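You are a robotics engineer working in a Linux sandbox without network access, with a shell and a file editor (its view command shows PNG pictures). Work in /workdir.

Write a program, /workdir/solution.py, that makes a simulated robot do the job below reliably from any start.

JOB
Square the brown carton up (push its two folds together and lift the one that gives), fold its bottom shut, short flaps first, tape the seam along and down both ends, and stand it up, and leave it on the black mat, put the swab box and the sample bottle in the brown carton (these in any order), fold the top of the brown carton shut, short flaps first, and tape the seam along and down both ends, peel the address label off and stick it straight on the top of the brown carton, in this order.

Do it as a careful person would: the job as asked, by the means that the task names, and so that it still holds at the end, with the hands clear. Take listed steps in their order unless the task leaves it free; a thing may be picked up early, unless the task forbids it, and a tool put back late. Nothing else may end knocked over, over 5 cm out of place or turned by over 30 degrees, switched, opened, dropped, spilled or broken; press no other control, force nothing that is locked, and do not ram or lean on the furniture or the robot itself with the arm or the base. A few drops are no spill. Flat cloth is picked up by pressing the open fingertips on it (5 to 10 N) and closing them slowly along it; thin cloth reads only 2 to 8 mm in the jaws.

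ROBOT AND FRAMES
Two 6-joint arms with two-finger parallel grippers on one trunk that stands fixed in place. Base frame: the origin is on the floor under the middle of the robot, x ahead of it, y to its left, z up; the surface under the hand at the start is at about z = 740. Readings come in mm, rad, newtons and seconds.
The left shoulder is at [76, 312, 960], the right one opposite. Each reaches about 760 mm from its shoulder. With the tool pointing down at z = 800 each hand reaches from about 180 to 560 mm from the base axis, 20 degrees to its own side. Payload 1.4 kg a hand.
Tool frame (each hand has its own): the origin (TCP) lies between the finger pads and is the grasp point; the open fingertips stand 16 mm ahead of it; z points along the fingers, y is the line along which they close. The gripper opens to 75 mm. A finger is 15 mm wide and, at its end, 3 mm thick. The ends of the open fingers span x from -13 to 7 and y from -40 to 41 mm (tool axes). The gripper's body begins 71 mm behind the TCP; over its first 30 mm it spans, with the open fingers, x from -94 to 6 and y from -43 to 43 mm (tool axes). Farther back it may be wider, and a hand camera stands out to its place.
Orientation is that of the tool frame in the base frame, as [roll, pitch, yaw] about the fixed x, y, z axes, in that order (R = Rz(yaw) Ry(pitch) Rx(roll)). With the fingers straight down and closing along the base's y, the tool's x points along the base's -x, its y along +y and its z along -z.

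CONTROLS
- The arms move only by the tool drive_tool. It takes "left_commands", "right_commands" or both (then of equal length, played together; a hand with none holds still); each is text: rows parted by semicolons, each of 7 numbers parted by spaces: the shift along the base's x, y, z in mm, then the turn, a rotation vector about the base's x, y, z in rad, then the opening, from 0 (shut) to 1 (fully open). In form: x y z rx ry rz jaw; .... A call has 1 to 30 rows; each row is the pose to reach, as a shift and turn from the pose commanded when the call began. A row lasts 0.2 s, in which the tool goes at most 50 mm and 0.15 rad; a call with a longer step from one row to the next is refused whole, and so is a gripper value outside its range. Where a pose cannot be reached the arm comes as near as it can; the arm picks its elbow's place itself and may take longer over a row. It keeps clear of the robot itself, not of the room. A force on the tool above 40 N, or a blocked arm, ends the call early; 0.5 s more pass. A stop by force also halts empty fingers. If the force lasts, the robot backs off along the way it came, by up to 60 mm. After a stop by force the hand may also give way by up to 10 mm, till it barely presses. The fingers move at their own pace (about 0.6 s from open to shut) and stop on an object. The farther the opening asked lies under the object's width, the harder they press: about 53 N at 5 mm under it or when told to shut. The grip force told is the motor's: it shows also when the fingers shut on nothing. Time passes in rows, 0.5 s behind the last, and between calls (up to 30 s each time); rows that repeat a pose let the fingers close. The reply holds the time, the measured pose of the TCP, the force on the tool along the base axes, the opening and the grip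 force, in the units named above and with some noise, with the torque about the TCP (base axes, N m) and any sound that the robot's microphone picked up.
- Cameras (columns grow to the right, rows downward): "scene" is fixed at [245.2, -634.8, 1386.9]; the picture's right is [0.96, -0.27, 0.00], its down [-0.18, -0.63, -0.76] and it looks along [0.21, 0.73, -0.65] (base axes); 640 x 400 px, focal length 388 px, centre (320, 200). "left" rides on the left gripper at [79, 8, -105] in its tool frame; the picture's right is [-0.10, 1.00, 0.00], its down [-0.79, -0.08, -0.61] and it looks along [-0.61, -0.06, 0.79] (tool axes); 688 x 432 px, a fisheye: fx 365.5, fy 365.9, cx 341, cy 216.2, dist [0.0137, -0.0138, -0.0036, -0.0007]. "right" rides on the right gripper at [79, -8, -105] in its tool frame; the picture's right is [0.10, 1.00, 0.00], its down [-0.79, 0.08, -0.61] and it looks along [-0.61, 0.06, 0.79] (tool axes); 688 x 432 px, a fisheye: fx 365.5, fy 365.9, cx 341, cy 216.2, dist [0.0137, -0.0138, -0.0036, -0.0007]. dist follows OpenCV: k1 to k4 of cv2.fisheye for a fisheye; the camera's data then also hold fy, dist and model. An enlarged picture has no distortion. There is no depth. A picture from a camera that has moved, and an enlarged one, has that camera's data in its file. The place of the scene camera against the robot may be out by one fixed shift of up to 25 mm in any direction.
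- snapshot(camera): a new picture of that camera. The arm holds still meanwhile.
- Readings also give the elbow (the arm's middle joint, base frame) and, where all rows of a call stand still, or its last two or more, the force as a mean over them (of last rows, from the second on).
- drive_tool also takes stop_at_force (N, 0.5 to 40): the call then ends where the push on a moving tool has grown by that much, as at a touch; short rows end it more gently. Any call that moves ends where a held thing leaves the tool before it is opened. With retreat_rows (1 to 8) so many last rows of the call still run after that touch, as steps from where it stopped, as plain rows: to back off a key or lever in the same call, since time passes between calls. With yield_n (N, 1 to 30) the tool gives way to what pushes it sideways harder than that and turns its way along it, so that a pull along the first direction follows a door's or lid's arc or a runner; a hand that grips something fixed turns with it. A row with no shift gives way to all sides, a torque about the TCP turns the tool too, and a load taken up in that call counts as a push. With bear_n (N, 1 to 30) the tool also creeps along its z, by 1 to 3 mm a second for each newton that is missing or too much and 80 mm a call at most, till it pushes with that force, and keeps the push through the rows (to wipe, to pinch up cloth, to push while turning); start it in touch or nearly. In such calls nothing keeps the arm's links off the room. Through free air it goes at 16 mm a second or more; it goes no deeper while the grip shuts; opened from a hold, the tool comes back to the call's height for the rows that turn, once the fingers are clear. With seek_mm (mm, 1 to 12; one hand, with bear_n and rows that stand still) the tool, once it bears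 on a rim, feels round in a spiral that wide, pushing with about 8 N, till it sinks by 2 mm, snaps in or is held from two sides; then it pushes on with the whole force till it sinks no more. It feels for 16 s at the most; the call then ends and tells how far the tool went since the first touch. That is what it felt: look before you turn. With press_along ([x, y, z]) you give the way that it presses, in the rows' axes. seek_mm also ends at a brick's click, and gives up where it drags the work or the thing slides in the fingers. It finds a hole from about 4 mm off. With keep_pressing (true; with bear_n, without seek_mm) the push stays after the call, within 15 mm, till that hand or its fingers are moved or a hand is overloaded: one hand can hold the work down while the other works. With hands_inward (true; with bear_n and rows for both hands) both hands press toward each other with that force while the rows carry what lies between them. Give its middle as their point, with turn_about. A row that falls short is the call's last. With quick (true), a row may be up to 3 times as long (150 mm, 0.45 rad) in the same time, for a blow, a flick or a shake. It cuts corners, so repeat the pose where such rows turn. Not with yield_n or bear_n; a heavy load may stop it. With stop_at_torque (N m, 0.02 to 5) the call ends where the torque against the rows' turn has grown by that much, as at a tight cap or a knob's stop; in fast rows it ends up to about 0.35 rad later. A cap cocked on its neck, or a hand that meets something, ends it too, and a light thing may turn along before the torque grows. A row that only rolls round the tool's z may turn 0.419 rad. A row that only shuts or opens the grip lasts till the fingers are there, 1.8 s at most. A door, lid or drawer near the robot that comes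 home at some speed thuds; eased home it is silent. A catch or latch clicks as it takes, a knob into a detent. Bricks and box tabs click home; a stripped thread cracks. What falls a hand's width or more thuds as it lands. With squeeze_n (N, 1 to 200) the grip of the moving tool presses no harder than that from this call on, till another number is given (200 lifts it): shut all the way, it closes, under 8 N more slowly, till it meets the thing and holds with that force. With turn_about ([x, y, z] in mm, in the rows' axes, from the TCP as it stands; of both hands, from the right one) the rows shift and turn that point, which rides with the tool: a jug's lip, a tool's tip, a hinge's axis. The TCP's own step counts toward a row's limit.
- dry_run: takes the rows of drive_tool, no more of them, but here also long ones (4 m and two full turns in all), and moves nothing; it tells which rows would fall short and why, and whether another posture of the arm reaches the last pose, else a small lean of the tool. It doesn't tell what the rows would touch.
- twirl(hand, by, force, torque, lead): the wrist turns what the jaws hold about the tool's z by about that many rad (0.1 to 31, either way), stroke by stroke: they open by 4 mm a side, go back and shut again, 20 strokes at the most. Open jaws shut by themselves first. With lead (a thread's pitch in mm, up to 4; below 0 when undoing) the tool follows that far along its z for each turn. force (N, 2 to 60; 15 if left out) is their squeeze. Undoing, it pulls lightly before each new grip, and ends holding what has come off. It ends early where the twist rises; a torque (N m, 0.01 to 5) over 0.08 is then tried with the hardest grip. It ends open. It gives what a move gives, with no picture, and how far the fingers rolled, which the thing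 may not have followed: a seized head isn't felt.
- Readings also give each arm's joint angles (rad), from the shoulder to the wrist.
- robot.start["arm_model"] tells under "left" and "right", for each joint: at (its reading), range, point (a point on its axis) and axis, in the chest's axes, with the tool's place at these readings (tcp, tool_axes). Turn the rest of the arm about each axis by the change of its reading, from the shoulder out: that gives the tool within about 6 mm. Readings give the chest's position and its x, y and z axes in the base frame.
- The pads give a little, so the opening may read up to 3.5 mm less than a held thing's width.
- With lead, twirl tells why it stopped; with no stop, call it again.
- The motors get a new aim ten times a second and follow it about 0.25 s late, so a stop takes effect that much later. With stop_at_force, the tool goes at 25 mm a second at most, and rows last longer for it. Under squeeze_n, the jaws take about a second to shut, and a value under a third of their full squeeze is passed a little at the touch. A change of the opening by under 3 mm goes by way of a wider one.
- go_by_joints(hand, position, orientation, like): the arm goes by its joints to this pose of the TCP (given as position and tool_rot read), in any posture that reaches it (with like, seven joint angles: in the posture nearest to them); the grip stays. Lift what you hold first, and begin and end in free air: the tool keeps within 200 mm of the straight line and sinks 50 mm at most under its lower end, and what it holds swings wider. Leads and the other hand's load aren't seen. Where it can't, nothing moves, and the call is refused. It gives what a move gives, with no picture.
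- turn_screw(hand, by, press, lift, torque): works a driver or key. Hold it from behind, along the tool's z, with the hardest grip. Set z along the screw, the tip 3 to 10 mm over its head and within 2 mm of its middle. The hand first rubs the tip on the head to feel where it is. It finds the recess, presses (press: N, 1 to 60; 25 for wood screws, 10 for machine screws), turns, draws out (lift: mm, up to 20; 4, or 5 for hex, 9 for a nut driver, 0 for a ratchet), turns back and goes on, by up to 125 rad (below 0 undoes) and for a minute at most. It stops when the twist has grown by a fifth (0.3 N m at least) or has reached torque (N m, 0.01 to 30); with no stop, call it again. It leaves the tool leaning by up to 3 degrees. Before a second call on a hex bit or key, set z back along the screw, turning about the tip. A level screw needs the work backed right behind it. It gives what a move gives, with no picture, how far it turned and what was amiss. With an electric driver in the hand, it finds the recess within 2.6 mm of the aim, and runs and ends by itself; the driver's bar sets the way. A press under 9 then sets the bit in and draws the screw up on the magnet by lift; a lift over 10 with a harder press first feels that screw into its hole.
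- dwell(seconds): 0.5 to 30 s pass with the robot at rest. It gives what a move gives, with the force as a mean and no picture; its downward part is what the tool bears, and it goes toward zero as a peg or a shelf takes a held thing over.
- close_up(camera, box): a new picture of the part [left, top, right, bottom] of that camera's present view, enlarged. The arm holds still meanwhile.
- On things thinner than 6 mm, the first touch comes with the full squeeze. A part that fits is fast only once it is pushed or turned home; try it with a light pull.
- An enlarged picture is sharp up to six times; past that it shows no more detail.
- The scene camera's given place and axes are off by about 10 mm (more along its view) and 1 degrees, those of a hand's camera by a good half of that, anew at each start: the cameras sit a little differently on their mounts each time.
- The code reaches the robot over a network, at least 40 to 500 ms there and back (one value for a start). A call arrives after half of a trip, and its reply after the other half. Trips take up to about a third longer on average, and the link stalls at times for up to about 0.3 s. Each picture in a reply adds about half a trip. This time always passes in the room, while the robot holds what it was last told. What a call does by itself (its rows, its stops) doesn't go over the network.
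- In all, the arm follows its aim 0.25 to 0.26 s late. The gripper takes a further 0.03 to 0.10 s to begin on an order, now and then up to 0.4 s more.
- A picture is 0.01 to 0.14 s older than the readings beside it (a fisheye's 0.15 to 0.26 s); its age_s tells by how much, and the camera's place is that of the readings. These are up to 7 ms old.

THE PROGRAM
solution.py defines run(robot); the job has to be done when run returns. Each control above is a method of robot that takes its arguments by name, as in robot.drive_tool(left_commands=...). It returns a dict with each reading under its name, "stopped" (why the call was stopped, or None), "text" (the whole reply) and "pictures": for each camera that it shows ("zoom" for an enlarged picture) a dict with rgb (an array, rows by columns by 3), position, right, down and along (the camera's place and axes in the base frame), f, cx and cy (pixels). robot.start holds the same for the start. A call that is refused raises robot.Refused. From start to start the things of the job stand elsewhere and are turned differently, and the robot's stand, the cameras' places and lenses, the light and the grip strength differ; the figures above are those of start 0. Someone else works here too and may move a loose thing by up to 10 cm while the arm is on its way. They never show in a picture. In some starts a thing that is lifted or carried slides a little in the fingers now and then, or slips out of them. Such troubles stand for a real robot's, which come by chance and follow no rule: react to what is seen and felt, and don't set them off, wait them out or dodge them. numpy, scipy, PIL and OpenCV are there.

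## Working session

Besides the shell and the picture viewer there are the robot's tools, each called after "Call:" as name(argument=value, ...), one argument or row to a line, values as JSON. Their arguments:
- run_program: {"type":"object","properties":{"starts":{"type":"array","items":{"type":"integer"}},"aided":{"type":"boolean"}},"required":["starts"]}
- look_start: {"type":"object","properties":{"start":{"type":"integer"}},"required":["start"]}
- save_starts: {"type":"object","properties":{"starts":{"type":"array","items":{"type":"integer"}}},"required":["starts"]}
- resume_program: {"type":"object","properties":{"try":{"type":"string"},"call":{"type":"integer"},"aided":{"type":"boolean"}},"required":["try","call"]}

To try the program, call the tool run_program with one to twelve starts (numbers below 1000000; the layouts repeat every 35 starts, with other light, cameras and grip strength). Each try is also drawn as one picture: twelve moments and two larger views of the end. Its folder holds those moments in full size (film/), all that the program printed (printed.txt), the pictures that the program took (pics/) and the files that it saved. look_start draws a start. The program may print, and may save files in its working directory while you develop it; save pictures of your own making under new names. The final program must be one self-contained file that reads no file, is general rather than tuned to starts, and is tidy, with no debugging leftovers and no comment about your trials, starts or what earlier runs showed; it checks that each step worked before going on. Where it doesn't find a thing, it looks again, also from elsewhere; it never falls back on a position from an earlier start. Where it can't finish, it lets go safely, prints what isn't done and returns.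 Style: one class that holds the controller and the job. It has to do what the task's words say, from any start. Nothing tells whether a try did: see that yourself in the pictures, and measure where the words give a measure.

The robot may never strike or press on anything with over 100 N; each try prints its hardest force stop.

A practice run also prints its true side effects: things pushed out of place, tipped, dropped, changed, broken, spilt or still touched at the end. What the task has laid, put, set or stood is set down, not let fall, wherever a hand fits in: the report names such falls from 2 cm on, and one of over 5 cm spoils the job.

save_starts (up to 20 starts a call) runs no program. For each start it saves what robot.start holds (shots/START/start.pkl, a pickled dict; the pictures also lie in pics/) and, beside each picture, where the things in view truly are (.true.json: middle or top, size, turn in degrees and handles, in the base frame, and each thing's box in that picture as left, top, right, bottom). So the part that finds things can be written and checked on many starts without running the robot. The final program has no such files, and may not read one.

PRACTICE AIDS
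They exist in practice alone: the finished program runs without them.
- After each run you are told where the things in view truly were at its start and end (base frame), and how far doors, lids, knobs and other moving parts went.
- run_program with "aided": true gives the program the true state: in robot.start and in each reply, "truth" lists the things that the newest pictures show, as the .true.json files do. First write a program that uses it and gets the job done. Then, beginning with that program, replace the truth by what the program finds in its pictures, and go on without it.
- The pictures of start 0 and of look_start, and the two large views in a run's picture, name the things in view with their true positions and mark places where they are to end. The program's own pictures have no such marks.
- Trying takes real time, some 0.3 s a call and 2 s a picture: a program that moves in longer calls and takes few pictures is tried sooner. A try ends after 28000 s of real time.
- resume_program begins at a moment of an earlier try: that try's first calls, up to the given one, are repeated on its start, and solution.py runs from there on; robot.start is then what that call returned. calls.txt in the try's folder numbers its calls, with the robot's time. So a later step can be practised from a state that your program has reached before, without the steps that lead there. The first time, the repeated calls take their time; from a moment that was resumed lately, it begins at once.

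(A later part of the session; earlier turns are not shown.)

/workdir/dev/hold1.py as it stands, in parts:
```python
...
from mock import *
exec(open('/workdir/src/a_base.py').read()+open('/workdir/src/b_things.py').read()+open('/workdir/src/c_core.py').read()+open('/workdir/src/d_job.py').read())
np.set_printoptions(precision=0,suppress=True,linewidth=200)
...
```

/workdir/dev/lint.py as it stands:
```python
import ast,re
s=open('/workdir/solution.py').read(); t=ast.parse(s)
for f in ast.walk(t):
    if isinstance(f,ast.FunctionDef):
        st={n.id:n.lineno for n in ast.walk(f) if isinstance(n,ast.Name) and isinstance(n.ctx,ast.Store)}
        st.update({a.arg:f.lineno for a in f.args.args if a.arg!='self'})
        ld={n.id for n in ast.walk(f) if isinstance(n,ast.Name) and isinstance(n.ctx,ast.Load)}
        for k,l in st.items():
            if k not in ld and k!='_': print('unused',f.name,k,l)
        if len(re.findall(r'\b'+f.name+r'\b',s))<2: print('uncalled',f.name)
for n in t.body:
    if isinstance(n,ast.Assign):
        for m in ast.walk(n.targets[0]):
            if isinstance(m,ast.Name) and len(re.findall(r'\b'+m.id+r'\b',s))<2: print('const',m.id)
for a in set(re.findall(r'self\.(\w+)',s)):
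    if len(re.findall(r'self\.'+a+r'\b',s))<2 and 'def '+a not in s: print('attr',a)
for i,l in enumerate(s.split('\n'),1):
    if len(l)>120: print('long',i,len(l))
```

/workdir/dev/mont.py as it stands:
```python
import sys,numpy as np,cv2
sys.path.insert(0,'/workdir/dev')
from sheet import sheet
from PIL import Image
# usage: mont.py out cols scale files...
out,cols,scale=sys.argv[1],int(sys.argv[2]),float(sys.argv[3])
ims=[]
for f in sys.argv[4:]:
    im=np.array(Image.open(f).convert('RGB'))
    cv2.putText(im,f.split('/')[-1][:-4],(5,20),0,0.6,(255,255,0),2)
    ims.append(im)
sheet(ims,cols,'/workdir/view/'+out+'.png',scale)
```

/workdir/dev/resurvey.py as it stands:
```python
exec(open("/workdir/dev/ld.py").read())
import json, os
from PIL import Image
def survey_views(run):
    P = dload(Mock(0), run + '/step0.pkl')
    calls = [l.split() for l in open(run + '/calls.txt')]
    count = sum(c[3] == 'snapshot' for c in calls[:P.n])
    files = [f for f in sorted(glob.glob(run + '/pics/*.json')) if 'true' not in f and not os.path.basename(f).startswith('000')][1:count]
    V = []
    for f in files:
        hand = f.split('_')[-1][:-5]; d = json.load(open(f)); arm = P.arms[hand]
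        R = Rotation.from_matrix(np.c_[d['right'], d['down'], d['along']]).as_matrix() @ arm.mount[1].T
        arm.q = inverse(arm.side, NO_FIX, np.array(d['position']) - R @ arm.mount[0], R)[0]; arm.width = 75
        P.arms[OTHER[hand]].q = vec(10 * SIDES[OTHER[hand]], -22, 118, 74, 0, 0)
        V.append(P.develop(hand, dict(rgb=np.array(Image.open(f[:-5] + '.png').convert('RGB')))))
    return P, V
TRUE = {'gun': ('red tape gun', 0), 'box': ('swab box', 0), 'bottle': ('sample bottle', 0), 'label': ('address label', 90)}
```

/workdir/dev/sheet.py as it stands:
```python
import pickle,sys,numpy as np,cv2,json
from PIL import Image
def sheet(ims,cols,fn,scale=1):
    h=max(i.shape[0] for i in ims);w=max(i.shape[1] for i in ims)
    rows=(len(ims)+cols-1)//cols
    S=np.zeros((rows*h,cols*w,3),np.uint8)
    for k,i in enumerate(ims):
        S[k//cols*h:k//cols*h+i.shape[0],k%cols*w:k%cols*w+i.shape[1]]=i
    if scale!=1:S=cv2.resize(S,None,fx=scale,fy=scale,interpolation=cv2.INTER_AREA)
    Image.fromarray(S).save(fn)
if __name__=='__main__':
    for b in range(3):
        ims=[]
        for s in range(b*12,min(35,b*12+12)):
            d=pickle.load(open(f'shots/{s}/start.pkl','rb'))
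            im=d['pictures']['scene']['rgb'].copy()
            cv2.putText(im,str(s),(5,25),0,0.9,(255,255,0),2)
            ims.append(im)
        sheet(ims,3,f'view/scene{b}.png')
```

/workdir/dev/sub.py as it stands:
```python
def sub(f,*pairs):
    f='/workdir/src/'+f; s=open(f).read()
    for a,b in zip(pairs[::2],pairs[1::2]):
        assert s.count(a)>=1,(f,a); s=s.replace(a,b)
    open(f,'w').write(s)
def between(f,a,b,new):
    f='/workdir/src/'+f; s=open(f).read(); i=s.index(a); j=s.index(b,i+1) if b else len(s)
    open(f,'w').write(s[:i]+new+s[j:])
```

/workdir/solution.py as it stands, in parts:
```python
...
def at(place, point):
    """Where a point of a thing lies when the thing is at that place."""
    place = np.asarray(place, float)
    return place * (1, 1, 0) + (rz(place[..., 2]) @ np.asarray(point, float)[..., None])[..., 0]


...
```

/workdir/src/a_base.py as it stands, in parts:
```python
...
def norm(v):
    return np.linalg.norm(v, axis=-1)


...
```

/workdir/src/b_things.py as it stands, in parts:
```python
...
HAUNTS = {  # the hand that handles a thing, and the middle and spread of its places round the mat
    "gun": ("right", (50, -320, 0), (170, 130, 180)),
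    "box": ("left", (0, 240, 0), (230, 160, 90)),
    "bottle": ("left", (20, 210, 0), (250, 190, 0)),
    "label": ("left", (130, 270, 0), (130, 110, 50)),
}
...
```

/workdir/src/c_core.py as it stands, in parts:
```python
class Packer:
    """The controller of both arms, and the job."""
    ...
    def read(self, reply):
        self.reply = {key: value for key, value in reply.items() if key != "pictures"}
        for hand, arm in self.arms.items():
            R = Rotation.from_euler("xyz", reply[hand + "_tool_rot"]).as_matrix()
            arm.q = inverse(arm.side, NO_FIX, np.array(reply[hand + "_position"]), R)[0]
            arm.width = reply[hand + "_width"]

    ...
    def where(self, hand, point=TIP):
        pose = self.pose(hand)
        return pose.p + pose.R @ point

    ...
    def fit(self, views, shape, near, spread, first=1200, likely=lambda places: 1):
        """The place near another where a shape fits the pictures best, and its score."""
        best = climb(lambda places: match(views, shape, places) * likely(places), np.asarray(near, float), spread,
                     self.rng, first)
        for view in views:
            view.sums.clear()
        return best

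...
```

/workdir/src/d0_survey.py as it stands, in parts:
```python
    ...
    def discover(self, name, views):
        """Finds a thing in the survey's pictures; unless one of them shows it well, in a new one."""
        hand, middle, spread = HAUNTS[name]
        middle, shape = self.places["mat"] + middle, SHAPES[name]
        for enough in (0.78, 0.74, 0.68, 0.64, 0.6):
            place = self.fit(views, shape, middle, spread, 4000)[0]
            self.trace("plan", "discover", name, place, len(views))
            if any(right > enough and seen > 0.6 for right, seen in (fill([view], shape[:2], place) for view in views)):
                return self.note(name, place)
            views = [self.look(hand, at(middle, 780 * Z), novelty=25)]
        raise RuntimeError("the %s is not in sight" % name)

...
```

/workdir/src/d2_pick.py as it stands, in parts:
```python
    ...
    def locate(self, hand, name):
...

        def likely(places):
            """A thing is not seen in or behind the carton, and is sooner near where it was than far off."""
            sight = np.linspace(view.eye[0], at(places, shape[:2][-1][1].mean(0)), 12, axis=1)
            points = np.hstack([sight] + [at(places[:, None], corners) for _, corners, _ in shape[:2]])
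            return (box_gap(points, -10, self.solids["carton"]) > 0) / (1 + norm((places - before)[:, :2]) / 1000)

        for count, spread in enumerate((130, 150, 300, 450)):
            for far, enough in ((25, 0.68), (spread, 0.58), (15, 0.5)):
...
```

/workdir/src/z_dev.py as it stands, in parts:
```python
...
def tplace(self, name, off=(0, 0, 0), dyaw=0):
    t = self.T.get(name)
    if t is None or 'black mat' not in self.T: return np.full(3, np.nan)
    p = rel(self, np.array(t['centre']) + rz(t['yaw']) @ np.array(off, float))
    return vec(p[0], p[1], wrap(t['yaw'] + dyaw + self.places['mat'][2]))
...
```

Call:
run_program(
  starts=[171,94,113,148,121,156,136,120],
  aided=true,
)

```text
start 171: the program ran to its end; ended at 167 s after 76 calls; force stops 0; side effects: none; picture: runs/110_start171/film.png
truly, at the start (base frame, mm): brown carton middle [325.0, 64.0, 744.0], turned -89.0 degrees; black mat top [335.0, 50.0, 742.0], turned -90.0 degrees; swab box middle [420.0, 348.0, 760.0], turned -89.0 degrees; brown carton inside top [281.0, 63.0, 815.0], turned -89.0 degrees; sample bottle middle [231.0, 352.0, 777.0], turned -145.0 degrees; address label middle [519.0, 306.0, 815.0], turned -81.0 degrees; brown carton back bottom flap middle [242.0, -78.0, 753.0], turned to 0.0 degrees (shut 90.0, open 0.0); brown carton front bottom flap middle [239.0, 62.0, 744.0], turned to 0.0 degrees (shut 90.0, open 0.0); brown carton back wall middle [329.0, -76.0, 753.0], turned to 178.0 degrees (shut 90.0, open 0.0); brown carton left bottom flap middle [242.0, 92.0, 750.0], turned to 0.0 degrees (shut 90.0, open 0.0); brown carton left wall middle [324.0, 94.0, 750.0], turned to 2.0 degrees (shut 90.0, open 0.0); brown carton back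 top flap middle [415.0, -74.0, 753.0], turned to 0.0 degrees (shut 90.0, open 0.0); brown carton front top flap middle [411.0, 66.0, 744.0], turned to 0.0 degrees (shut 90.0, open 0.0); brown carton left top flap middle [407.0, 96.0, 750.0], turned to 0.0 degrees (shut 90.0, open 0.0); label feeder middle [545.0, 310.0, 777.0], turned -81.0 degrees; red tape gun middle [371.0, -248.0, 769.0], turned 14.0 degrees
truly, at the end (base frame, mm): black mat top [335.0, 50.0, 742.0], turned -90.0 degrees; swab box middle [336.0, 303.0, 760.0], turned -89.0 degrees; brown carton inside top [281.0, 63.0, 815.0], turned -89.0 degrees; sample bottle middle [231.0, 352.0, 777.0], turned -145.0 degrees; address label middle [519.0, 306.0, 815.0], turned -81.0 degrees; green tea towel middle [308.0, -426.0, 757.0]; brown carton right bottom flap middle [247.0, -108.0, 746.0], turned to -0.0 degrees (shut 90.0, open 0.0); brown carton left bottom flap middle [242.0, 92.0, 750.0], turned to 0.0 degrees (shut 90.0, open 0.0); brown carton back bottom flap middle [242.0, -78.0, 753.0], turned to 0.0 degrees (shut 90.0, open 0.0); brown carton right wall middle [329.0, -106.0, 746.0], turned to 2.0 degrees (shut 90.0, open 0.0); brown carton left wall middle [324.0, 94.0, 750.0], turned to 2.0 degrees (shut 90.0, open 0.0); brown carton back wall middle [329.0, -76.0, 753.0], turned to 178.0 degrees (shut 90.0, open 0.0); brown carton front bottom flap middle [239.0, 62.0, 744.0], turned to 0.0 degrees (shut 90.0, open 0.0); red cloth middle [277.0, -612.0, 757.0]; brown carton left top flap middle [407.0, 96.0, 750.0], turned to 0.0 degrees (shut 90.0, open 0.0); red tape gun middle [524.0, -305.0, 769.0], turned 45.0 degrees
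truly, parts that move: brown carton back bottom flap turns from 90 (shut) to 0 (open) degrees: 0 at the start, 0 to 0 on the way, 0 at the end; brown carton front bottom flap turns from 90 (shut) to 0 (open) degrees: 0 at the start, 0 to 0 on the way, 0 at the end; brown carton back wall turns from 90 (shut) to 0 (open) degrees: 178 at the start, 178 to 178 on the way, 178 at the end; brown carton left bottom flap turns from 90 (shut) to 0 (open) degrees: 0 at the start, 0 to 0 on the way, 0 at the end; brown carton left wall turns from 90 (shut) to 0 (open) degrees: 2 at the start, 2 to 2 on the way, 2 at the end; brown carton back top flap turns from 90 (shut) to 0 (open) degrees: 0 at the start, 0 to 0 on the way, 0 at the end; brown carton front top flap turns from 90 (shut) to 0 (open) degrees: 0 at the start, 0 to 0 on the way, 0 at the end; brown carton left top flap turns from 90 (shut) to 0 (open) degrees: 0 at the start, 0 to 0 on the way, 0 at the end

start 94: the program ran to its end; ended at 96 s after 53 calls; force stops 0; side effects: none; picture: runs/110_start94/film.png
truly, at the start (base frame, mm): brown carton middle [399.0, 90.0, 744.0], turned -98.0 degrees; black mat top [385.0, 50.0, 742.0], turned -90.0 degrees; swab box middle [399.0, 324.0, 760.0], turned 91.0 degrees; brown carton inside top [355.0, 97.0, 815.0], turned -98.0 degrees; sample bottle middle [316.0, 306.0, 777.0], turned -113.0 degrees; address label middle [488.0, 331.0, 815.0], turned -88.0 degrees; brown carton back bottom flap middle [293.0, -36.0, 753.0], turned to 0.0 degrees (shut 90.0, open 0.0); brown carton back wall middle [379.0, -48.0, 753.0], turned to 178.0 degrees (shut 90.0, open 0.0); brown carton front bottom flap middle [313.0, 103.0, 744.0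], turned to 0.0 degrees (shut 90.0, open 0.0); brown carton left bottom flap middle [322.0, 132.0, 750.0], turned to 0.0 degrees (shut 90.0, open 0.0); brown carton left wall middle [403.0, 120.0, 750.0], turned to 2.0 degrees (shut 90.0, open 0.0); brown carton back top flap middle [464.0, -61.0, 753.0], turned to 0.0 degrees (shut 90.0, open 0.0); label feeder middle [514.0, 332.0, 777.0], turned -88.0 degrees; brown carton front top flap middle [484.0, 78.0, 744.0], turned to 0.0 degrees (shut 90.0, open 0.0); brown carton left top flap middle [485.0, 108.0, 750.0], turned to 0.0 degrees (shut 90.0, open 0.0); red tape gun middle [495.0, -274.0, 769.0], turned 3.0 degrees
truly, at the end (base frame, mm): brown carton middle [399.0, 90.0, 744.0], turned -98.0 degrees; black mat top [385.0, 50.0, 742.0], turned -90.0 degrees; swab box middle [384.0, 353.0, 760.0], turned 116.0 degrees; brown carton inside top [355.0, 97.0, 815.0], turned -98.0 degrees; sample bottle middle [316.0, 306.0, 777.0], turned -113.0 degrees; address label middle [488.0, 331.0, 815.0], turned -88.0 degrees; green tea towel middle [358.0, -426.0, 757.0]; brown carton left bottom flap middle [322.0, 132.0, 750.0], turned to 0.0 degrees (shut 90.0, open 0.0); brown carton front bottom flap middle [313.0, 103.0, 744.0], turned to 0.0 degrees (shut 90.0, open 0.0); label feeder middle [514.0, 332.0, 777.0], turned -88.0 degrees; brown carton left wall middle [403.0, 120.0, 750.0], turned to 2.0 degrees (shut 90.0, open 0.0); brown carton right bottom flap middle [293.0, -66.0, 746.0], turned to -0.0 degrees (shut 90.0, open 0.0); red tape gun middle [495.0, -274.0, 769.0], turned 3.0 degrees; red cloth middle [327.0, -612.0, 757.0]; brown carton right wall middle [374.0, -78.0, 746.0], turned to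 2.0 degrees (shut 90.0, open 0.0); brown carton back bottom flap middle [293.0, -36.0, 753.0], turned to 0.0 degrees (shut 90.0, open 0.0)
truly, parts that move: brown carton back bottom flap turns from 90 (shut) to 0 (open) degrees: 0 at the start, 0 to 0 on the way, 0 at the end; brown carton back wall turns from 90 (shut) to 0 (open) degrees: 178 at the start, 178 to 178 on the way, 178 at the end; brown carton front bottom flap turns from 90 (shut) to 0 (open) degrees: 0 at the start, 0 to 0 on the way, 0 at the end; brown carton left bottom flap turns from 90 (shut) to 0 (open) degrees: 0 at the start, 0 to 0 on the way, 0 at the end; brown carton left wall turns from 90 (shut) to 0 (open) degrees: 2 at the start, 2 to 2 on the way, 2 at the end; brown carton back top flap turns from 90 (shut) to 0 (open) degrees: 0 at the start, 0 to 0 on the way, 0 at the end; brown carton front top flap turns from 90 (shut) to 0 (open) degrees: 0 at the start, 0 to 0 on the way, 0 at the end; brown carton left top flap turns from 90 (shut) to 0 (open) degrees: 0 at the start, 0 to 0 on the way, 0 at the end

start 113: the program ran to its end; ended at 83 s after 51 calls; force stops 0; side effects: none; picture: runs/110_start113/film.png
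truly, at the start (base frame, mm): brown carton middle [430.0, 70.0, 744.0], turned -90.0 degrees; black mat top [435.0, 0.0, 742.0], turned -90.0 degrees; swab box middle [503.0, 287.0, 760.0], turned 88.0 degrees; brown carton inside top [385.0, 70.0, 815.0], turned -90.0 degrees; sample bottle middle [363.0, 324.0, 777.0], turned 83.0 degrees; address label middle [590.0, 275.0, 815.0], turned -90.0 degrees; brown carton back bottom flap middle [344.0, -70.0, 753.0], turned to 0.0 degrees (shut 90.0, open 0.0); brown carton right bottom flap middle [348.0, -100.0, 746.0], turned to -0.0 degrees (shut 90.0, open 0.0); brown carton front bottom flap middle [344.0, 70.0, 744.0], turned to 0.0 degrees (shut 90.0, open 0.0); brown carton left bottom flap middle [348.0, 100.0, 750.0], turned to 0.0 degrees (shut 90.0, open 0.0); brown carton back wall middle [430.0, -70.0, 753.0], turned to 178.0 degrees (shut 90.0, open 0.0); brown carton right wall middle [430.0, -100.0, 746.0], turned to 2.0 degrees (shut 90.0, open 0.0); brown carton left wall middle [430.0, 100.0, 750.0], turned to 2.0 degrees (shut 90.0, open 0.0); brown carton back top flap middle [516.0, -70.0, 753.0], turned to 0.0 degrees (shut 90.0, open 0.0); brown carton front top flap middle [516.0, 70.0, 744.0], turned to 0.0 degrees (shut 90.0, open 0.0); brown carton left top flap middle [512.0, 100.0, 750.0], turned to 0.0 degrees (shut 90.0, open 0.0)
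truly, at the end (base frame, mm): brown carton middle [430.0, 70.0, 744.0], turned -90.0 degrees; black mat top [435.0, 0.0, 742.0], turned -90.0 degrees; swab box middle [461.0, 273.0, 760.0], turned 93.0 degrees; brown carton inside top [385.0, 70.0, 815.0], turned -90.0 degrees; sample bottle middle [363.0, 324.0, 777.0], turned 83.0 degrees; address label middle [590.0, 275.0, 815.0], turned -90.0 degrees; green tea towel middle [408.0, -476.0, 757.0]; red tape gun middle [464.0, -296.0, 769.0], turned 10.0 degrees; brown carton left bottom flap middle [348.0, 100.0, 750.0], turned to 0.0 degrees (shut 90.0, open 0.0); brown carton right bottom flap middle [348.0, -100.0, 746.0], turned to -0.0 degrees (shut 90.0, open 0.0); brown carton back bottom flap middle [344.0, -70.0, 753.0], turned to 0.0 degrees (shut 90.0, open 0.0); brown carton front bottom flap middle [344.0, 70.0, 744.0], turned to 0.0 degrees (shut 90.0, open 0.0); brown carton left wall middle [430.0, 100.0, 750.0], turned to 2.0 degrees (shut 90.0, open 0.0); brown carton right wall middle [430.0, -100.0, 746.0], turned to 2.0 degrees (shut 90.0, open 0.0); brown carton back wall middle [430.0, -70.0, 753.0], turned to 178.0 degrees (shut 90.0, open 0.0); brown carton left top flap middle [512.0, 100.0, 750.0], turned to 0.0 degrees (shut 90.0, open 0.0)
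truly, parts that move: brown carton back bottom flap turns from 90 (shut) to 0 (open) degrees: 0 at the start, 0 to 0 on the way, 0 at the end; brown carton right bottom flap turns from 90 (shut) to 0 (open) degrees: -0 at the start, -0 to -0 on the way, -0 at the end; brown carton front bottom flap turns from 90 (shut) to 0 (open) degrees: 0 at the start, 0 to 0 on the way, 0 at the end; brown carton left bottom flap turns from 90 (shut) to 0 (open) degrees: 0 at the start, 0 to 0 on the way, 0 at the end; brown carton back wall turns from 90 (shut) to 0 (open) degrees: 178 at the start, 178 to 178 on the way, 178 at the end; brown carton right wall turns from 90 (shut) to 0 (open) degrees: 2 at the start, 2 to 2 on the way, 2 at the end; brown carton left wall turns from 90 (shut) to 0 (open) degrees: 2 at the start, 2 to 2 on the way, 2 at the end; brown carton back top flap turns from 90 (shut) to 0 (open) degrees: 0 at the start, 0 to 0 on the way, 0 at the end

start 148: the program ran to its end; ended at 96 s after 52 calls; force stops 0; side effects: none; picture: runs/110_start148/film.png
truly, at the start (base frame, mm): brown carton middle [430.0, 70.0, 744.0], turned -90.0 degrees; black mat top [435.0, 0.0, 742.0], turned -90.0 degrees; swab box middle [503.0, 287.0, 760.0], turned 88.0 degrees; brown carton inside top [385.0, 70.0, 815.0], turned -90.0 degrees; sample bottle middle [363.0, 324.0, 777.0], turned 83.0 degrees; address label middle [590.0, 275.0, 815.0], turned -90.0 degrees; brown carton back bottom flap middle [344.0, -70.0, 753.0], turned to 0.0 degrees (shut 90.0, open 0.0); brown carton right bottom flap middle [348.0, -100.0, 746.0], turned to -0.0 degrees (shut 90.0, open 0.0); brown carton front bottom flap middle [344.0, 70.0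, 744.0], turned to 0.0 degrees (shut 90.0, open 0.0); brown carton left bottom flap middle [348.0, 100.0, 750.0], turned to 0.0 degrees (shut 90.0, open 0.0); brown carton back wall middle [430.0, -70.0, 753.0], turned to 178.0 degrees (shut 90.0, open 0.0); brown carton right wall middle [430.0, -100.0, 746.0], turned to 2.0 degrees (shut 90.0, open 0.0); brown carton left wall middle [430.0, 100.0, 750.0], turned to 2.0 degrees (shut 90.0, open 0.0); brown carton back top flap middle [516.0, -70.0, 753.0], turned to 0.0 degrees (shut 90.0, open 0.0); brown carton right top flap middle [512.0, -100.0, 746.0], turned to -0.0 degrees (shut 90.0, open 0.0); brown carton front top flap middle [516.0, 70.0, 744.0], turned to 0.0 degrees (shut 90.0, open 0.0)
truly, at the end (base frame, mm): brown carton middle [430.0, 70.0, 744.0], turned -90.0 degrees; black mat top [435.0, 0.0, 742.0], turned -90.0 degrees; swab box middle [462.0, 290.0, 760.0], turned 94.0 degrees; brown carton inside top [385.0, 70.0, 815.0], turned -90.0 degrees; sample bottle middle [363.0, 324.0, 777.0], turned 83.0 degrees; address label middle [590.0, 275.0, 815.0], turned -90.0 degrees; green tea towel middle [408.0, -476.0, 757.0]; red tape gun middle [464.0, -296.0, 769.0], turned 10.0 degrees; brown carton left bottom flap middle [348.0, 100.0, 750.0], turned to 0.0 degrees (shut 90.0, open 0.0); brown carton right bottom flap middle [348.0, -100.0, 746.0], turned to -0.0 degrees (shut 90.0, open 0.0); brown carton back bottom flap middle [344.0, -70.0, 753.0], turned to 0.0 degrees (shut 90.0, open 0.0); brown carton front bottom flap middle [344.0, 70.0, 744.0], turned to 0.0 degrees (shut 90.0, open 0.0); brown carton left wall middle [430.0, 100.0, 750.0], turned to 2.0 degrees (shut 90.0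, open 0.0); brown carton right wall middle [430.0, -100.0, 746.0], turned to 2.0 degrees (shut 90.0, open 0.0); brown carton back wall middle [430.0, -70.0, 753.0], turned to 178.0 degrees (shut 90.0, open 0.0); red cloth middle [377.0, -662.0, 757.0]
truly, parts that move: brown carton back bottom flap turns from 90 (shut) to 0 (open) degrees: 0 at the start, 0 to 0 on the way, 0 at the end; brown carton right bottom flap turns from 90 (shut) to 0 (open) degrees: -0 at the start, -0 to -0 on the way, -0 at the end; brown carton front bottom flap turns from 90 (shut) to 0 (open) degrees: 0 at the start, 0 to 0 on the way, 0 at the end; brown carton left bottom flap turns from 90 (shut) to 0 (open) degrees: 0 at the start, 0 to 0 on the way, 0 at the end; brown carton back wall turns from 90 (shut) to 0 (open) degrees: 178 at the start, 178 to 178 on the way, 178 at the end; brown carton right wall turns from 90 (shut) to 0 (open) degrees: 2 at the start, 2 to 2 on the way, 2 at the end; brown carton left wall turns from 90 (shut) to 0 (open) degrees: 2 at the start, 2 to 2 on the way, 2 at the end; brown carton back top flap turns from 90 (shut) to 0 (open) degrees: 0 at the start, 0 to 0 on the way, 0 at the end

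start 121: the program ran to its end; ended at 66 s after 29 calls; force stops 0; side effects: none; picture: runs/110_start121/film.png
truly, at the start (base frame, mm): brown carton middle [540.0, -203.0, 744.0], turned -116.0 degrees; black mat top [535.0, -150.0, 742.0], turned -90.0 degrees; swab box middle [542.0, 165.0, 760.0], turned 166.0 degrees; brown carton inside top [500.0, -184.0, 815.0], turned -116.0 degrees; sample bottle middle [485.0, 79.0, 777.0], turned -141.0 degrees; address label middle [705.0, 113.0, 815.0], turned -101.0 degrees; brown carton back bottom flap middle [402.0, -292.0, 753.0], turned to 0.0 degrees (shut 90.0, open 0.0); brown carton front bottom flap middle [462.0, -166.0, 744.0], turned to 0.0 degrees (shut 90.0, open 0.0); brown carton right bottom flap middle [392.0, -321.0, 746.0], turned to -0.0 degrees (shut 90.0, open 0.0); brown carton left bottom flap middle [479.0, -141.0, 750.0], turned to 0.0 degrees (shut 90.0, open 0.0); brown carton back wall middle [480.0, -330.0, 753.0], turned to 178.0 degrees (shut 90.0, open 0.0); brown carton left wall middle [553.0, -176.0, 750.0], turned to 2.0 degrees (shut 90.0, open 0.0); brown carton back top flap middle [558.0, -367.0, 753.0], turned to 0.0 degrees (shut 90.0, open 0.0); brown carton front top flap middle [618.0, -240.0, 744.0], turned to 0.0 degrees (shut 90.0, open 0.0); brown carton left top flap middle [627.0, -212.0, 750.0], turned to 0.0 degrees (shut 90.0, open 0.0)
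truly, at the end (base frame, mm): black mat top [535.0, -150.0, 742.0], turned -90.0 degrees; swab box middle [542.0, 165.0, 760.0], turned 166.0 degrees; brown carton inside top [500.0, -184.0, 815.0], turned -116.0 degrees; sample bottle middle [485.0, 79.0, 777.0], turned -141.0 degrees; address label middle [705.0, 113.0, 815.0], turned -101.0 degrees; brown carton back bottom flap middle [402.0, -292.0, 753.0], turned to 0.0 degrees (shut 90.0, open 0.0); brown carton back wall middle [480.0, -330.0, 753.0], turned to 178.0 degrees (shut 90.0, open 0.0); brown carton front bottom flap middle [462.0, -166.0, 744.0], turned to 0.0 degrees (shut 90.0, open 0.0); brown carton left bottom flap middle [479.0, -141.0, 750.0], turned to 0.0 degrees (shut 90.0, open 0.0); brown carton back top flap middle [558.0, -367.0, 753.0], turned to 0.0 degrees (shut 90.0, open 0.0); brown carton left wall middle [553.0, -176.0, 750.0], turned to 2.0 degrees (shut 90.0, open 0.0)
truly, parts that move: brown carton back bottom flap turns from 90 (shut) to 0 (open) degrees: 0 at the start, 0 to 0 on the way, 0 at the end; brown carton front bottom flap turns from 90 (shut) to 0 (open) degrees: 0 at the start, 0 to 0 on the way, 0 at the end; brown carton right bottom flap turns from 90 (shut) to 0 (open) degrees: -0 at the start, -0 to -0 on the way, -0 at the end; brown carton left bottom flap turns from 90 (shut) to 0 (open) degrees: 0 at the start, 0 to 0 on the way, 0 at the end; brown carton back wall turns from 90 (shut) to 0 (open) degrees: 178 at the start, 178 to 178 on the way, 178 at the end; brown carton left wall turns from 90 (shut) to 0 (open) degrees: 2 at the start, 2 to 2 on the way, 2 at the end; brown carton back top flap turns from 90 (shut) to 0 (open) degrees: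 0 at the start, 0 to 0 on the way, 0 at the end; brown carton front top flap turns from 90 (shut) to 0 (open) degrees: 0 at the start, 0 to 0 on the way, 0 at the end

start 156: the program ran to its end; ended at 74 s after 29 calls; force stops 0; side effects: none; picture: runs/110_start156/film.png
truly, at the start (base frame, mm): brown carton middle [540.0, -203.0, 744.0], turned -116.0 degrees; black mat top [535.0, -150.0, 742.0], turned -90.0 degrees; swab box middle [542.0, 165.0, 760.0], turned 166.0 degrees; brown carton inside top [500.0, -184.0, 815.0], turned -116.0 degrees; sample bottle middle [485.0, 79.0, 777.0], turned -141.0 degrees; address label middle [705.0, 113.0, 815.0], turned -101.0 degrees; brown carton back bottom flap middle [402.0, -292.0, 753.0], turned to 0.0 degrees (shut 90.0, open 0.0); brown carton right bottom flap middle [392.0, -321.0, 746.0], turned to -0.0 degrees (shut 90.0, open 0.0); brown carton front bottom flap middle [462.0, -166.0, 744.0], turned to 0.0 degrees (shut 90.0, open 0.0); brown carton left bottom flap middle [479.0, -141.0, 750.0], turned to 0.0 degrees (shut 90.0, open 0.0); brown carton back wall middle [480.0, -330.0, 753.0], turned to 178.0 degrees (shut 90.0, open 0.0); brown carton left wall middle [553.0, -176.0, 750.0], turned to 2.0 degrees (shut 90.0, open 0.0); brown carton back top flap middle [558.0, -367.0, 753.0], turned to 0.0 degrees (shut 90.0, open 0.0); brown carton front top flap middle [618.0, -240.0, 744.0], turned to 0.0 degrees (shut 90.0, open 0.0); brown carton left top flap middle [627.0, -212.0, 750.0], turned to 0.0 degrees (shut 90.0, open 0.0)
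truly, at the end (base frame, mm): black mat top [535.0, -150.0, 742.0], turned -90.0 degrees; swab box middle [542.0, 165.0, 760.0], turned 166.0 degrees; brown carton inside top [500.0, -184.0, 815.0], turned -116.0 degrees; sample bottle middle [485.0, 79.0, 777.0], turned -141.0 degrees; address label middle [705.0, 113.0, 815.0], turned -101.0 degrees; brown carton back bottom flap middle [402.0, -292.0, 753.0], turned to 0.0 degrees (shut 90.0, open 0.0); brown carton back wall middle [480.0, -330.0, 753.0], turned to 178.0 degrees (shut 90.0, open 0.0); brown carton front bottom flap middle [462.0, -166.0, 744.0], turned to 0.0 degrees (shut 90.0, open 0.0); brown carton left bottom flap middle [479.0, -141.0, 750.0], turned to 0.0 degrees (shut 90.0, open 0.0); brown carton back top flap middle [558.0, -367.0, 753.0], turned to 0.0 degrees (shut 90.0, open 0.0); brown carton left wall middle [553.0, -176.0, 750.0], turned to 2.0 degrees (shut 90.0, open 0.0)
truly, parts that move: brown carton back bottom flap turns from 90 (shut) to 0 (open) degrees: 0 at the start, 0 to 0 on the way, 0 at the end; brown carton right bottom flap turns from 90 (shut) to 0 (open) degrees: -0 at the start, -0 to -0 on the way, -0 at the end; brown carton front bottom flap turns from 90 (shut) to 0 (open) degrees: 0 at the start, 0 to 0 on the way, 0 at the end; brown carton left bottom flap turns from 90 (shut) to 0 (open) degrees: 0 at the start, 0 to 0 on the way, 0 at the end; brown carton back wall turns from 90 (shut) to 0 (open) degrees: 178 at the start, 178 to 178 on the way, 178 at the end; brown carton left wall turns from 90 (shut) to 0 (open) degrees: 2 at the start, 2 to 2 on the way, 2 at the end; brown carton back top flap turns from 90 (shut) to 0 (open) degrees: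 0 at the start, 0 to 0 on the way, 0 at the end; brown carton front top flap turns from 90 (shut) to 0 (open) degrees: 0 at the start, 0 to 0 on the way, 0 at the end

start 136: the program ran to its end; ended at 139 s after 73 calls; force stops 0; side effects: none; picture: runs/110_start136/film.png
truly, at the start (base frame, mm): brown carton middle [325.0, 64.0, 744.0], turned -89.0 degrees; black mat top [335.0, 50.0, 742.0], turned -90.0 degrees; swab box middle [420.0, 348.0, 760.0], turned -89.0 degrees; brown carton inside top [281.0, 63.0, 815.0], turned -89.0 degrees; sample bottle middle [231.0, 352.0, 777.0], turned -145.0 degrees; address label middle [519.0, 306.0, 815.0], turned -81.0 degrees; brown carton back bottom flap middle [242.0, -78.0, 753.0], turned to 0.0 degrees (shut 90.0, open 0.0); brown carton back wall middle [329.0, -76.0, 753.0], turned to 178.0 degrees (shut 90.0, open 0.0); brown carton right bottom flap middle [247.0, -108.0, 746.0], turned to -0.0 degrees (shut 90.0, open 0.0); brown carton front bottom flap middle [239.0, 62.0, 744.0], turned to 0.0 degrees (shut 90.0, open 0.0); brown carton right wall middle [329.0, -106.0, 746.0], turned to 2.0 degrees (shut 90.0, open 0.0); brown carton left bottom flap middle [242.0, 92.0, 750.0], turned to 0.0 degrees (shut 90.0, open 0.0); brown carton left wall middle [324.0, 94.0, 750.0], turned to 2.0 degrees (shut 90.0, open 0.0); brown carton back top flap middle [415.0, -74.0, 753.0], turned to 0.0 degrees (shut 90.0, open 0.0); brown carton front top flap middle [411.0, 66.0, 744.0], turned to 0.0 degrees (shut 90.0, open 0.0); brown carton left top flap middle [407.0, 96.0, 750.0], turned to 0.0 degrees (shut 90.0, open 0.0)
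truly, at the end (base frame, mm): black mat top [335.0, 50.0, 742.0], turned -90.0 degrees; swab box middle [384.0, 297.0, 761.0], turned -89.0 degrees; brown carton inside top [281.0, 63.0, 815.0], turned -89.0 degrees; sample bottle middle [231.0, 352.0, 777.0], turned -145.0 degrees; address label middle [519.0, 306.0, 815.0], turned -81.0 degrees; green tea towel middle [308.0, -426.0, 757.0]; brown carton right bottom flap middle [247.0, -108.0, 746.0], turned to -0.0 degrees (shut 90.0, open 0.0); brown carton left bottom flap middle [242.0, 92.0, 750.0], turned to 0.0 degrees (shut 90.0, open 0.0); brown carton back bottom flap middle [242.0, -78.0, 753.0], turned to 0.0 degrees (shut 90.0, open 0.0); brown carton right wall middle [329.0, -106.0, 746.0], turned to 2.0 degrees (shut 90.0, open 0.0); brown carton left wall middle [324.0, 94.0, 750.0], turned to 2.0 degrees (shut 90.0, open 0.0); brown carton front bottom flap middle [239.0, 62.0, 744.0], turned to 0.0 degrees (shut 90.0, open 0.0); brown carton back wall middle [329.0, -76.0, 753.0], turned to 178.0 degrees (shut 90.0, open 0.0); red cloth middle [277.0, -612.0, 757.0]; brown carton left top flap middle [407.0, 96.0, 750.0], turned to 0.0 degrees (shut 90.0, open 0.0); brown carton right top flap middle [412.0, -104.0, 746.0], turned to -0.0 degrees (shut 90.0, open 0.0)
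truly, parts that move: brown carton back bottom flap turns from 90 (shut) to 0 (open) degrees: 0 at the start, 0 to 0 on the way, 0 at the end; brown carton back wall turns from 90 (shut) to 0 (open) degrees: 178 at the start, 178 to 178 on the way, 178 at the end; brown carton right bottom flap turns from 90 (shut) to 0 (open) degrees: -0 at the start, -0 to -0 on the way, -0 at the end; brown carton front bottom flap turns from 90 (shut) to 0 (open) degrees: 0 at the start, 0 to 0 on the way, 0 at the end; brown carton right wall turns from 90 (shut) to 0 (open) degrees: 2 at the start, 2 to 2 on the way, 2 at the end; brown carton left bottom flap turns from 90 (shut) to 0 (open) degrees: 0 at the start, 0 to 0 on the way, 0 at the end; brown carton left wall turns from 90 (shut) to 0 (open) degrees: 2 at the start, 2 to 2 on the way, 2 at the end; brown carton back top flap turns from 90 (shut) to 0 (open) degrees: 0 at the start, 0 to 0 on the way, 0 at the end

start 120: the program ran to its end; ended at 96 s after 52 calls; force stops 0; side effects: none; picture: runs/110_start120/film.png
truly, at the start (base frame, mm): brown carton middle [427.0, -36.0, 744.0], turned -81.0 degrees; black mat top [485.0, 0.0, 742.0], turned -90.0 degrees; swab box middle [504.0, 291.0, 760.0], turned -150.0 degrees; brown carton inside top [383.0, -43.0, 815.0], turned -81.0 degrees; sample bottle middle [384.0, 235.0, 777.0], turned 72.0 degrees; address label middle [635.0, 279.0, 815.0], turned -91.0 degrees; brown carton front bottom flap middle [342.0, -49.0, 744.0], turned to 0.0 degrees (shut 90.0, open 0.0); brown carton left bottom flap middle [341.0, -19.0, 750.0], turned to 0.0 degrees (shut 90.0, open 0.0); brown carton back bottom flap middle [363.0,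 -188.0, 753.0], turned to 0.0 degrees (shut 90.0, open 0.0); brown carton left wall middle [422.0, -6.0, 750.0], turned to 2.0 degrees (shut 90.0, open 0.0); brown carton back wall middle [448.0, -175.0, 753.0], turned to 178.0 degrees (shut 90.0, open 0.0); brown carton left top flap middle [504.0, 6.0, 750.0], turned to 0.0 degrees (shut 90.0, open 0.0); brown carton front top flap middle [512.0, -23.0, 744.0], turned to 0.0 degrees (shut 90.0, open 0.0); brown carton back top flap middle [534.0, -161.0, 753.0], turned to 0.0 degrees (shut 90.0, open 0.0); label feeder middle [661.0, 278.0, 777.0], turned -91.0 degrees; red tape gun middle [567.0, -322.0, 769.0], turned 4.0 degrees
truly, at the end (base frame, mm): brown carton middle [427.0, -36.0, 744.0], turned -81.0 degrees; black mat top [485.0, 0.0, 742.0], turned -90.0 degrees; swab box middle [447.0, 315.0, 760.0], turned 162.0 degrees; brown carton inside top [383.0, -43.0, 815.0], turned -81.0 degrees; sample bottle middle [384.0, 235.0, 777.0], turned 72.0 degrees; address label middle [635.0, 279.0, 815.0], turned -91.0 degrees; brown carton back bottom flap middle [363.0, -188.0, 753.0], turned to 0.0 degrees (shut 90.0, open 0.0); brown carton back wall middle [448.0, -175.0, 753.0], turned to 178.0 degrees (shut 90.0, open 0.0); green tea towel middle [458.0, -476.0, 757.0]; brown carton front bottom flap middle [342.0, -49.0, 744.0], turned to 0.0 degrees (shut 90.0, open 0.0); brown carton left bottom flap middle [341.0, -19.0, 750.0], turned to 0.0 degrees (shut 90.0, open 0.0); brown carton back top flap middle [534.0, -161.0, 753.0], turned to 0.0 degrees (shut 90.0, open 0.0); red tape gun middle [567.0, -322.0, 769.0], turned 4.0 degrees; brown carton left wall middle [422.0, -6.0, 750.0], turned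 to 2.0 degrees (shut 90.0, open 0.0)
truly, parts that move: brown carton front bottom flap turns from 90 (shut) to 0 (open) degrees: 0 at the start, 0 to 0 on the way, 0 at the end; brown carton left bottom flap turns from 90 (shut) to 0 (open) degrees: 0 at the start, 0 to 0 on the way, 0 at the end; brown carton back bottom flap turns from 90 (shut) to 0 (open) degrees: 0 at the start, 0 to 0 on the way, 0 at the end; brown carton left wall turns from 90 (shut) to 0 (open) degrees: 2 at the start, 2 to 2 on the way, 2 at the end; brown carton back wall turns from 90 (shut) to 0 (open) degrees: 178 at the start, 178 to 178 on the way, 178 at the end; brown carton left top flap turns from 90 (shut) to 0 (open) degrees: 0 at the start, 0 to 0 on the way, 0 at the end; brown carton front top flap turns from 90 (shut) to 0 (open) degrees: 0 at the start, 0 to 0 on the way, 0 at the end; brown carton back top flap turns from 90 (shut) to 0 (open) degrees: 0 at the start, 0 to 0 on the way, 0 at the end
```

```bash
cd /workdir; G='mat\(|discover label|refit|plan box|grip|TROUBLE' W=130 ./logs | sed 's/ l(.*//; s/^mat.*gun/gun/' | cut -c1-110; grep -c discover runs/110*/log.txt
```

```text
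== 110_start94
24 plan discover label (491 332 0.8) 10
gun(1.4 -1.8 0.0) box(6 -0.2 -0.7) bottle(6 0.3 0.0) label(6 
24 plan box False (180 0.0 0.0 12) -8
25 plan box True (180 0.6 16 14) -0.9
28 plan refit (-3 4 1.3) 0.9 1.0
30 plan refit (-0.5 0.5 -0.3) 0.9 1.0
36 grip box 49 -0.9
== 110_start113
23 plan discover label (584 282 1.4) 10
gun(0.8 -1.7 0.2) box(4 -1.1 -0.5) bottle(4 0.9 -0.0) l
23 plan box False (180 6 0.0 12) -8
24 plan box True (0.0 0.0 -16 18) -2.8
26 plan refit (-2.2 4 -0.3) 0.9 1.0
28 plan refit (-1.5 2.1 0.1) 0.9 1.0
34 grip box 48 -2.8
== 110_start120
24 plan discover label (623 280 -0.8) 10
gun(4 -1.2 1.1) box(4 2.0 0.4) bottle(4 0.4 -0.0) label(6 0.0 
24 plan box False (0.0 3.0 0.0 12) -0.2
25 plan box True (0.0 12 -2.0 1.3) 12
27 plan refit (14 3 3) 0.9 0.4
29 plan refit (13 4 5) 0.8 0.3
35 grip box 44 12
== 110_start121
24 plan discover label (707 138 -9) 10
gun(-0.5 1.3 0.4) box(6 5 -1.9) bottle(5 5 0.0) label(5 1.0 
24 plan box False (0.0 8 0.0 12) 12
== 110_start136
24 plan discover label (510 307 9) 10
gun(-0.1 0.4 1.1) box(2.6 2.0 -0.6) bottle(2.0 -0.6 0.
24 plan box False (180 9 0.0 12) -16
25 plan box True (180 27 15 18) 8
28 plan refit (1.2 6 1.3) 0.9 1.0
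28 plan box True (180 29 15 17) 7
30 plan refit (-0.6 -2.1 -0.4) 0.9 1.0
32 plan refit (-0.7 1.6 -0.7) 0.9 1.0
35 grip box 50 7
48 plan gun grip 0 (0.0 0.0) 23
49 plan gun grip 0 (0.0 0.0) 23
56 grip gun 22 23
== 110_start148
24 plan discover label (583 285 1.5) 10
gun(0.2 -2.1 0.4) box(2.8 -1.6 -0.1) bottle(1.9 -1.3 -0.0) label
24 plan box False (0.0 6 0.0 12) -8
25 plan box True (180 0.0 -16 19) -2.7
27 plan refit (-2.0 3.0 -0.1) 0.9 1.0
29 plan refit (-0.7 0.2 -0.6) 0.8 1.0
35 grip box 49 -2.7
== 110_start156
24 plan discover label (708 132 -10) 10
gun(0.8 -0.7 0.1) box(7 4 -1.0) bottle(5 1.5 0.0) label(6 -0.0 
24 plan box False (0.0 9 0.0 12) 12
== 110_start171
23 plan discover label (255 248 -28) 10
25 plan discover label (305 278 -4) 1
27 plan discover label (299 342 1.4) 1
29 plan discover label (510 305 9) 1
gun(4 1.5 1.6) box(5 3 -1.6) bottle(1.1 4 0.0) label(4 -0.
29 plan box False (180 9 0.0 12) -16
30 plan box True (180 30 0.3 25) 6
33 plan refit (-3.0 4 0.6) 0.9 1.0
35 plan refit (-0.9 -2.4 -2.2) 0.8 0.5
38 grip box 44 6
51 plan gun grip 0 (0.0 0.0) 24
52 plan gun grip 0 (0.0 0.0) 24
59 grip gun 22 24
runs/110_start113/log.txt:4
runs/110_start120/log.txt:4
runs/110_start121/log.txt:4
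runs/110_start136/log.txt:4
runs/110_start148/log.txt:4
runs/110_start156/log.txt:4
runs/110_start171/log.txt:7
runs/110_start94/log.txt:4
```

```bash
cd /workdir; ls runs/110_start171/pics/*.png | sed -n 12,18p; python3 dev/mont.py a 3 0.7 $(ls runs/110_start171/pics/*left.png | sed -n 7,9p)
```

```text
runs/110_start171/pics/025_left.png
runs/110_start171/pics/028_left.png
runs/110_start171/pics/030_right.png
runs/110_start171/pics/033_left.png
runs/110_start171/pics/035_left.png
runs/110_start171/pics/038_left.png
runs/110_start171/pics/043_left.png
```

View /workdir/view/a.png

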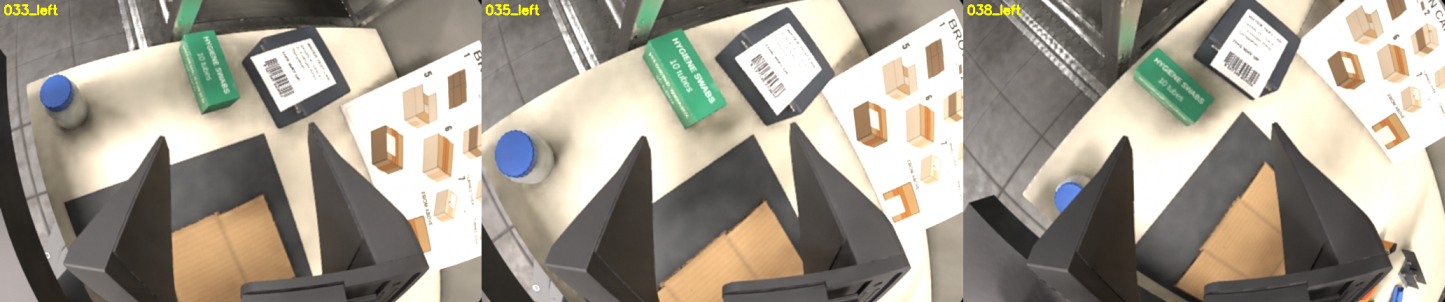

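```bash
cd /workdir; python3 - <<'E'
exec(open('/workdir/dev/sub.py').read())
sub('d0_survey.py','''        for enough in (0.78, 0.74, 0.68, 0.64, 0.6):
            place = self.fit(views, shape, middle, spread, 4000)[0]
''','''
        def likely(places):
            return np.where((np.abs(places - middle) < spread)[:, :2].all(1), 1, 0.3)

        for enough in (0.78, 0.74, 0.68, 0.64, 0.6):
            place = self.fit(views, shape, middle, spread, 4000, likely)[0]
''')
sub('b_things.py','''"label": ("left", (130, 270, 0), (130, 110, 50)),''','''"label": ("left", (165, 275, 0), (100, 80, 50)),''')
E
cat > /tmp/t2.py <<'E'
exec(open("/workdir/dev/resurvey.py").read())
runs=[os.path.dirname(f) for f in sorted(glob.glob('runs/1[01]*/step0.pkl'))+sorted(glob.glob('runs/099*/step0.pkl'))][int(sys.argv[1])::2]
class Again(Exception): pass
def look(self,*a,**k): raise Again
Packer.look=look; Packer.trace=lambda *a:0
for run in runs:
    if not os.path.isdir(run+'/pics'): continue
    P,V=survey_views(run); o=[]
    sets=[V] if run!='runs/110_start171' else [V[:10],V[10:11],V[11:12],V[12:13]]
    for W in sets:
      for name in HAUNTS if len(W)>1 else ['label']:
        try: P.discover(name,W)
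        except Again: o.append(name+' AGAIN'); continue
        err=norm((P.places[name]-tplace(P,TRUE[name][0],dyaw=TRUE[name][1]))[:2])
        if err>14 or len(W)==1: o.append('%s e%3.0f'%(name,err))
    print(run[5:],*o,end='; ',flush=True)
E
(python3 /tmp/t2.py 0 > /tmp/o0 2>&1 & python3 /tmp/t2.py 1 > /tmp/o1 2>&1; wait); cat /tmp/o0 /tmp/o1 | sed 's/_start/_/g'; grep -n "HAUNTS" src/*.py | cut -c1-150
```

```text
100_47; 100_52; 100_56; 100_61; 100_65; 100_67; 101_101 bottle AGAIN; 101_104; 101_72; 101_82; 101_88; 101_94; 103_105; 103_108; 103_111; 103_113; 103_115; 103_136; 106_116; 106_119; 106_124; 106_127; 106_130; 106_134; 109_152; 109_157; 109_161; 109_166; 109_170; 109_172; 110_113; 110_121; 110_148; 110_171 label e  2 label e  4 label e  6; 099_24; 099_26; 099_28; 099_30; 099_32; 099_34; 100_51; 100_53; 100_59; 100_63; 100_66; 100_69; 101_102; 101_41; 101_75; 101_86; 101_91; 101_96; 103_106; 103_109; 103_112; 103_114; 103_121; 103_137; 106_118; 106_120 bottle AGAIN; 106_125; 106_128; 106_132; 106_138; 109_156; 109_158; 109_164; 109_168; 109_171; 109_174; 110_120 bottle AGAIN; 110_136; 110_156; 110_94; 099_25; 099_27; 099_29; 099_31; 099_33; 099_6; src/b_things.py:39:HAUNTS = {  # the hand that handles a thing, and the middle and spread of its places round the mat
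src/d0_survey.py:54:        for name in HAUNTS:
src/d0_survey.py:63:        hand, middle, spread = HAUNTS[name]
src/d2_pick.py:6:        turn, shape = HAUNTS[name][2][2], SHAPES[name]
```

```bash
cd /workdir; python3 - <<'E'
exec(open('/workdir/dev/sub.py').read())
sub('d0_survey.py','''        for enough in (0.78, 0.74, 0.68, 0.64, 0.6):
''','''        for count, enough in enumerate((0.78, 0.74, 0.68, 0.64, 0.6)):
''','''at(middle, 780 * Z), novelty=25)]''','''at(middle if count % 2 else place, 780 * Z), novelty=25)]''')
E
./build final; python3 dev/lint.py; diff backup/final_0020.py solution.py; cp solution.py backup/final_0135.py; cp -r src backup/src_0135
```

```text
2322 solution.py
uncalled run
uncalled __init__
447c447
<     "label": ("left", (130, 270, 0), (130, 110, 50)),
---
>     "label": ("left", (165, 275, 0), (100, 80, 50)),
1074,1075c1074,1075
<         for name, (_, middle, spread) in HAUNTS.items():
<             self.note(name, self.fit(views, SHAPES[name], self.places["mat"] + middle, spread, 4000)[0])
---
>         for name in HAUNTS:
>             self.discover(name, views)
1079a1080,1094
>     def discover(self, name, views):
>         """Finds a thing in the survey's pictures; unless one of them shows it well, in a new one."""
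>         hand, middle, spread = HAUNTS[name]
>         middle, shape = self.places["mat"] + middle, SHAPES[name]
> 
>         def likely(places):
>             return np.where((np.abs(places - middle) < spread)[:, :2].all(1), 1, 0.3)
> 
>         for count, enough in enumerate((0.78, 0.74, 0.68, 0.64, 0.6)):
>             place = self.fit(views, shape, middle, spread, 4000, likely)[0]
>             if any(right > enough and seen > 0.6 for right, seen in (fill([view], shape[:2], place) for view in views)):
>                 return self.note(name, place)
>             views = [self.look(hand, at(middle if count % 2 else place, 780 * Z), novelty=25)]
>         raise RuntimeError("the %s is not in sight" % name)
> 
1319a1335,1336
>                     if name in HANDLES and norm((place - self.places["label"])[:2]) < 140:
>                         self.refit("label", view)
1323a1341,1347
>     def refit(self, name, view):
>         """Corrects the place of a neighbour that happens to show well in a picture."""
>         place = self.fit([view], SHAPES[name], self.places[name], (14, 14, 4), 400)[0]
>         right, seen = fill([view], SHAPES[name][:2], place)
>         if right > 0.86 and seen > 0.72:
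>             self.note(name, place)
> 
1351a1376,1377
>             if count < 2 and self.grasp_leeway(hand, name, self.places[name], point, R) < min(leeway - 2, 3):
>                 continue
1426c1452,1453
<         return self.leeway({hand: [grasp, shifted(grasp, 35 * Z), over(grasp, SIDES[hand], 100)]}, [name])
---
>         way = [grasp, shifted(grasp, 35 * Z)] + [over(grasp, SIDES[hand], height) for height in (8, 100)]
>         return self.leeway({hand: way}, [name])
```

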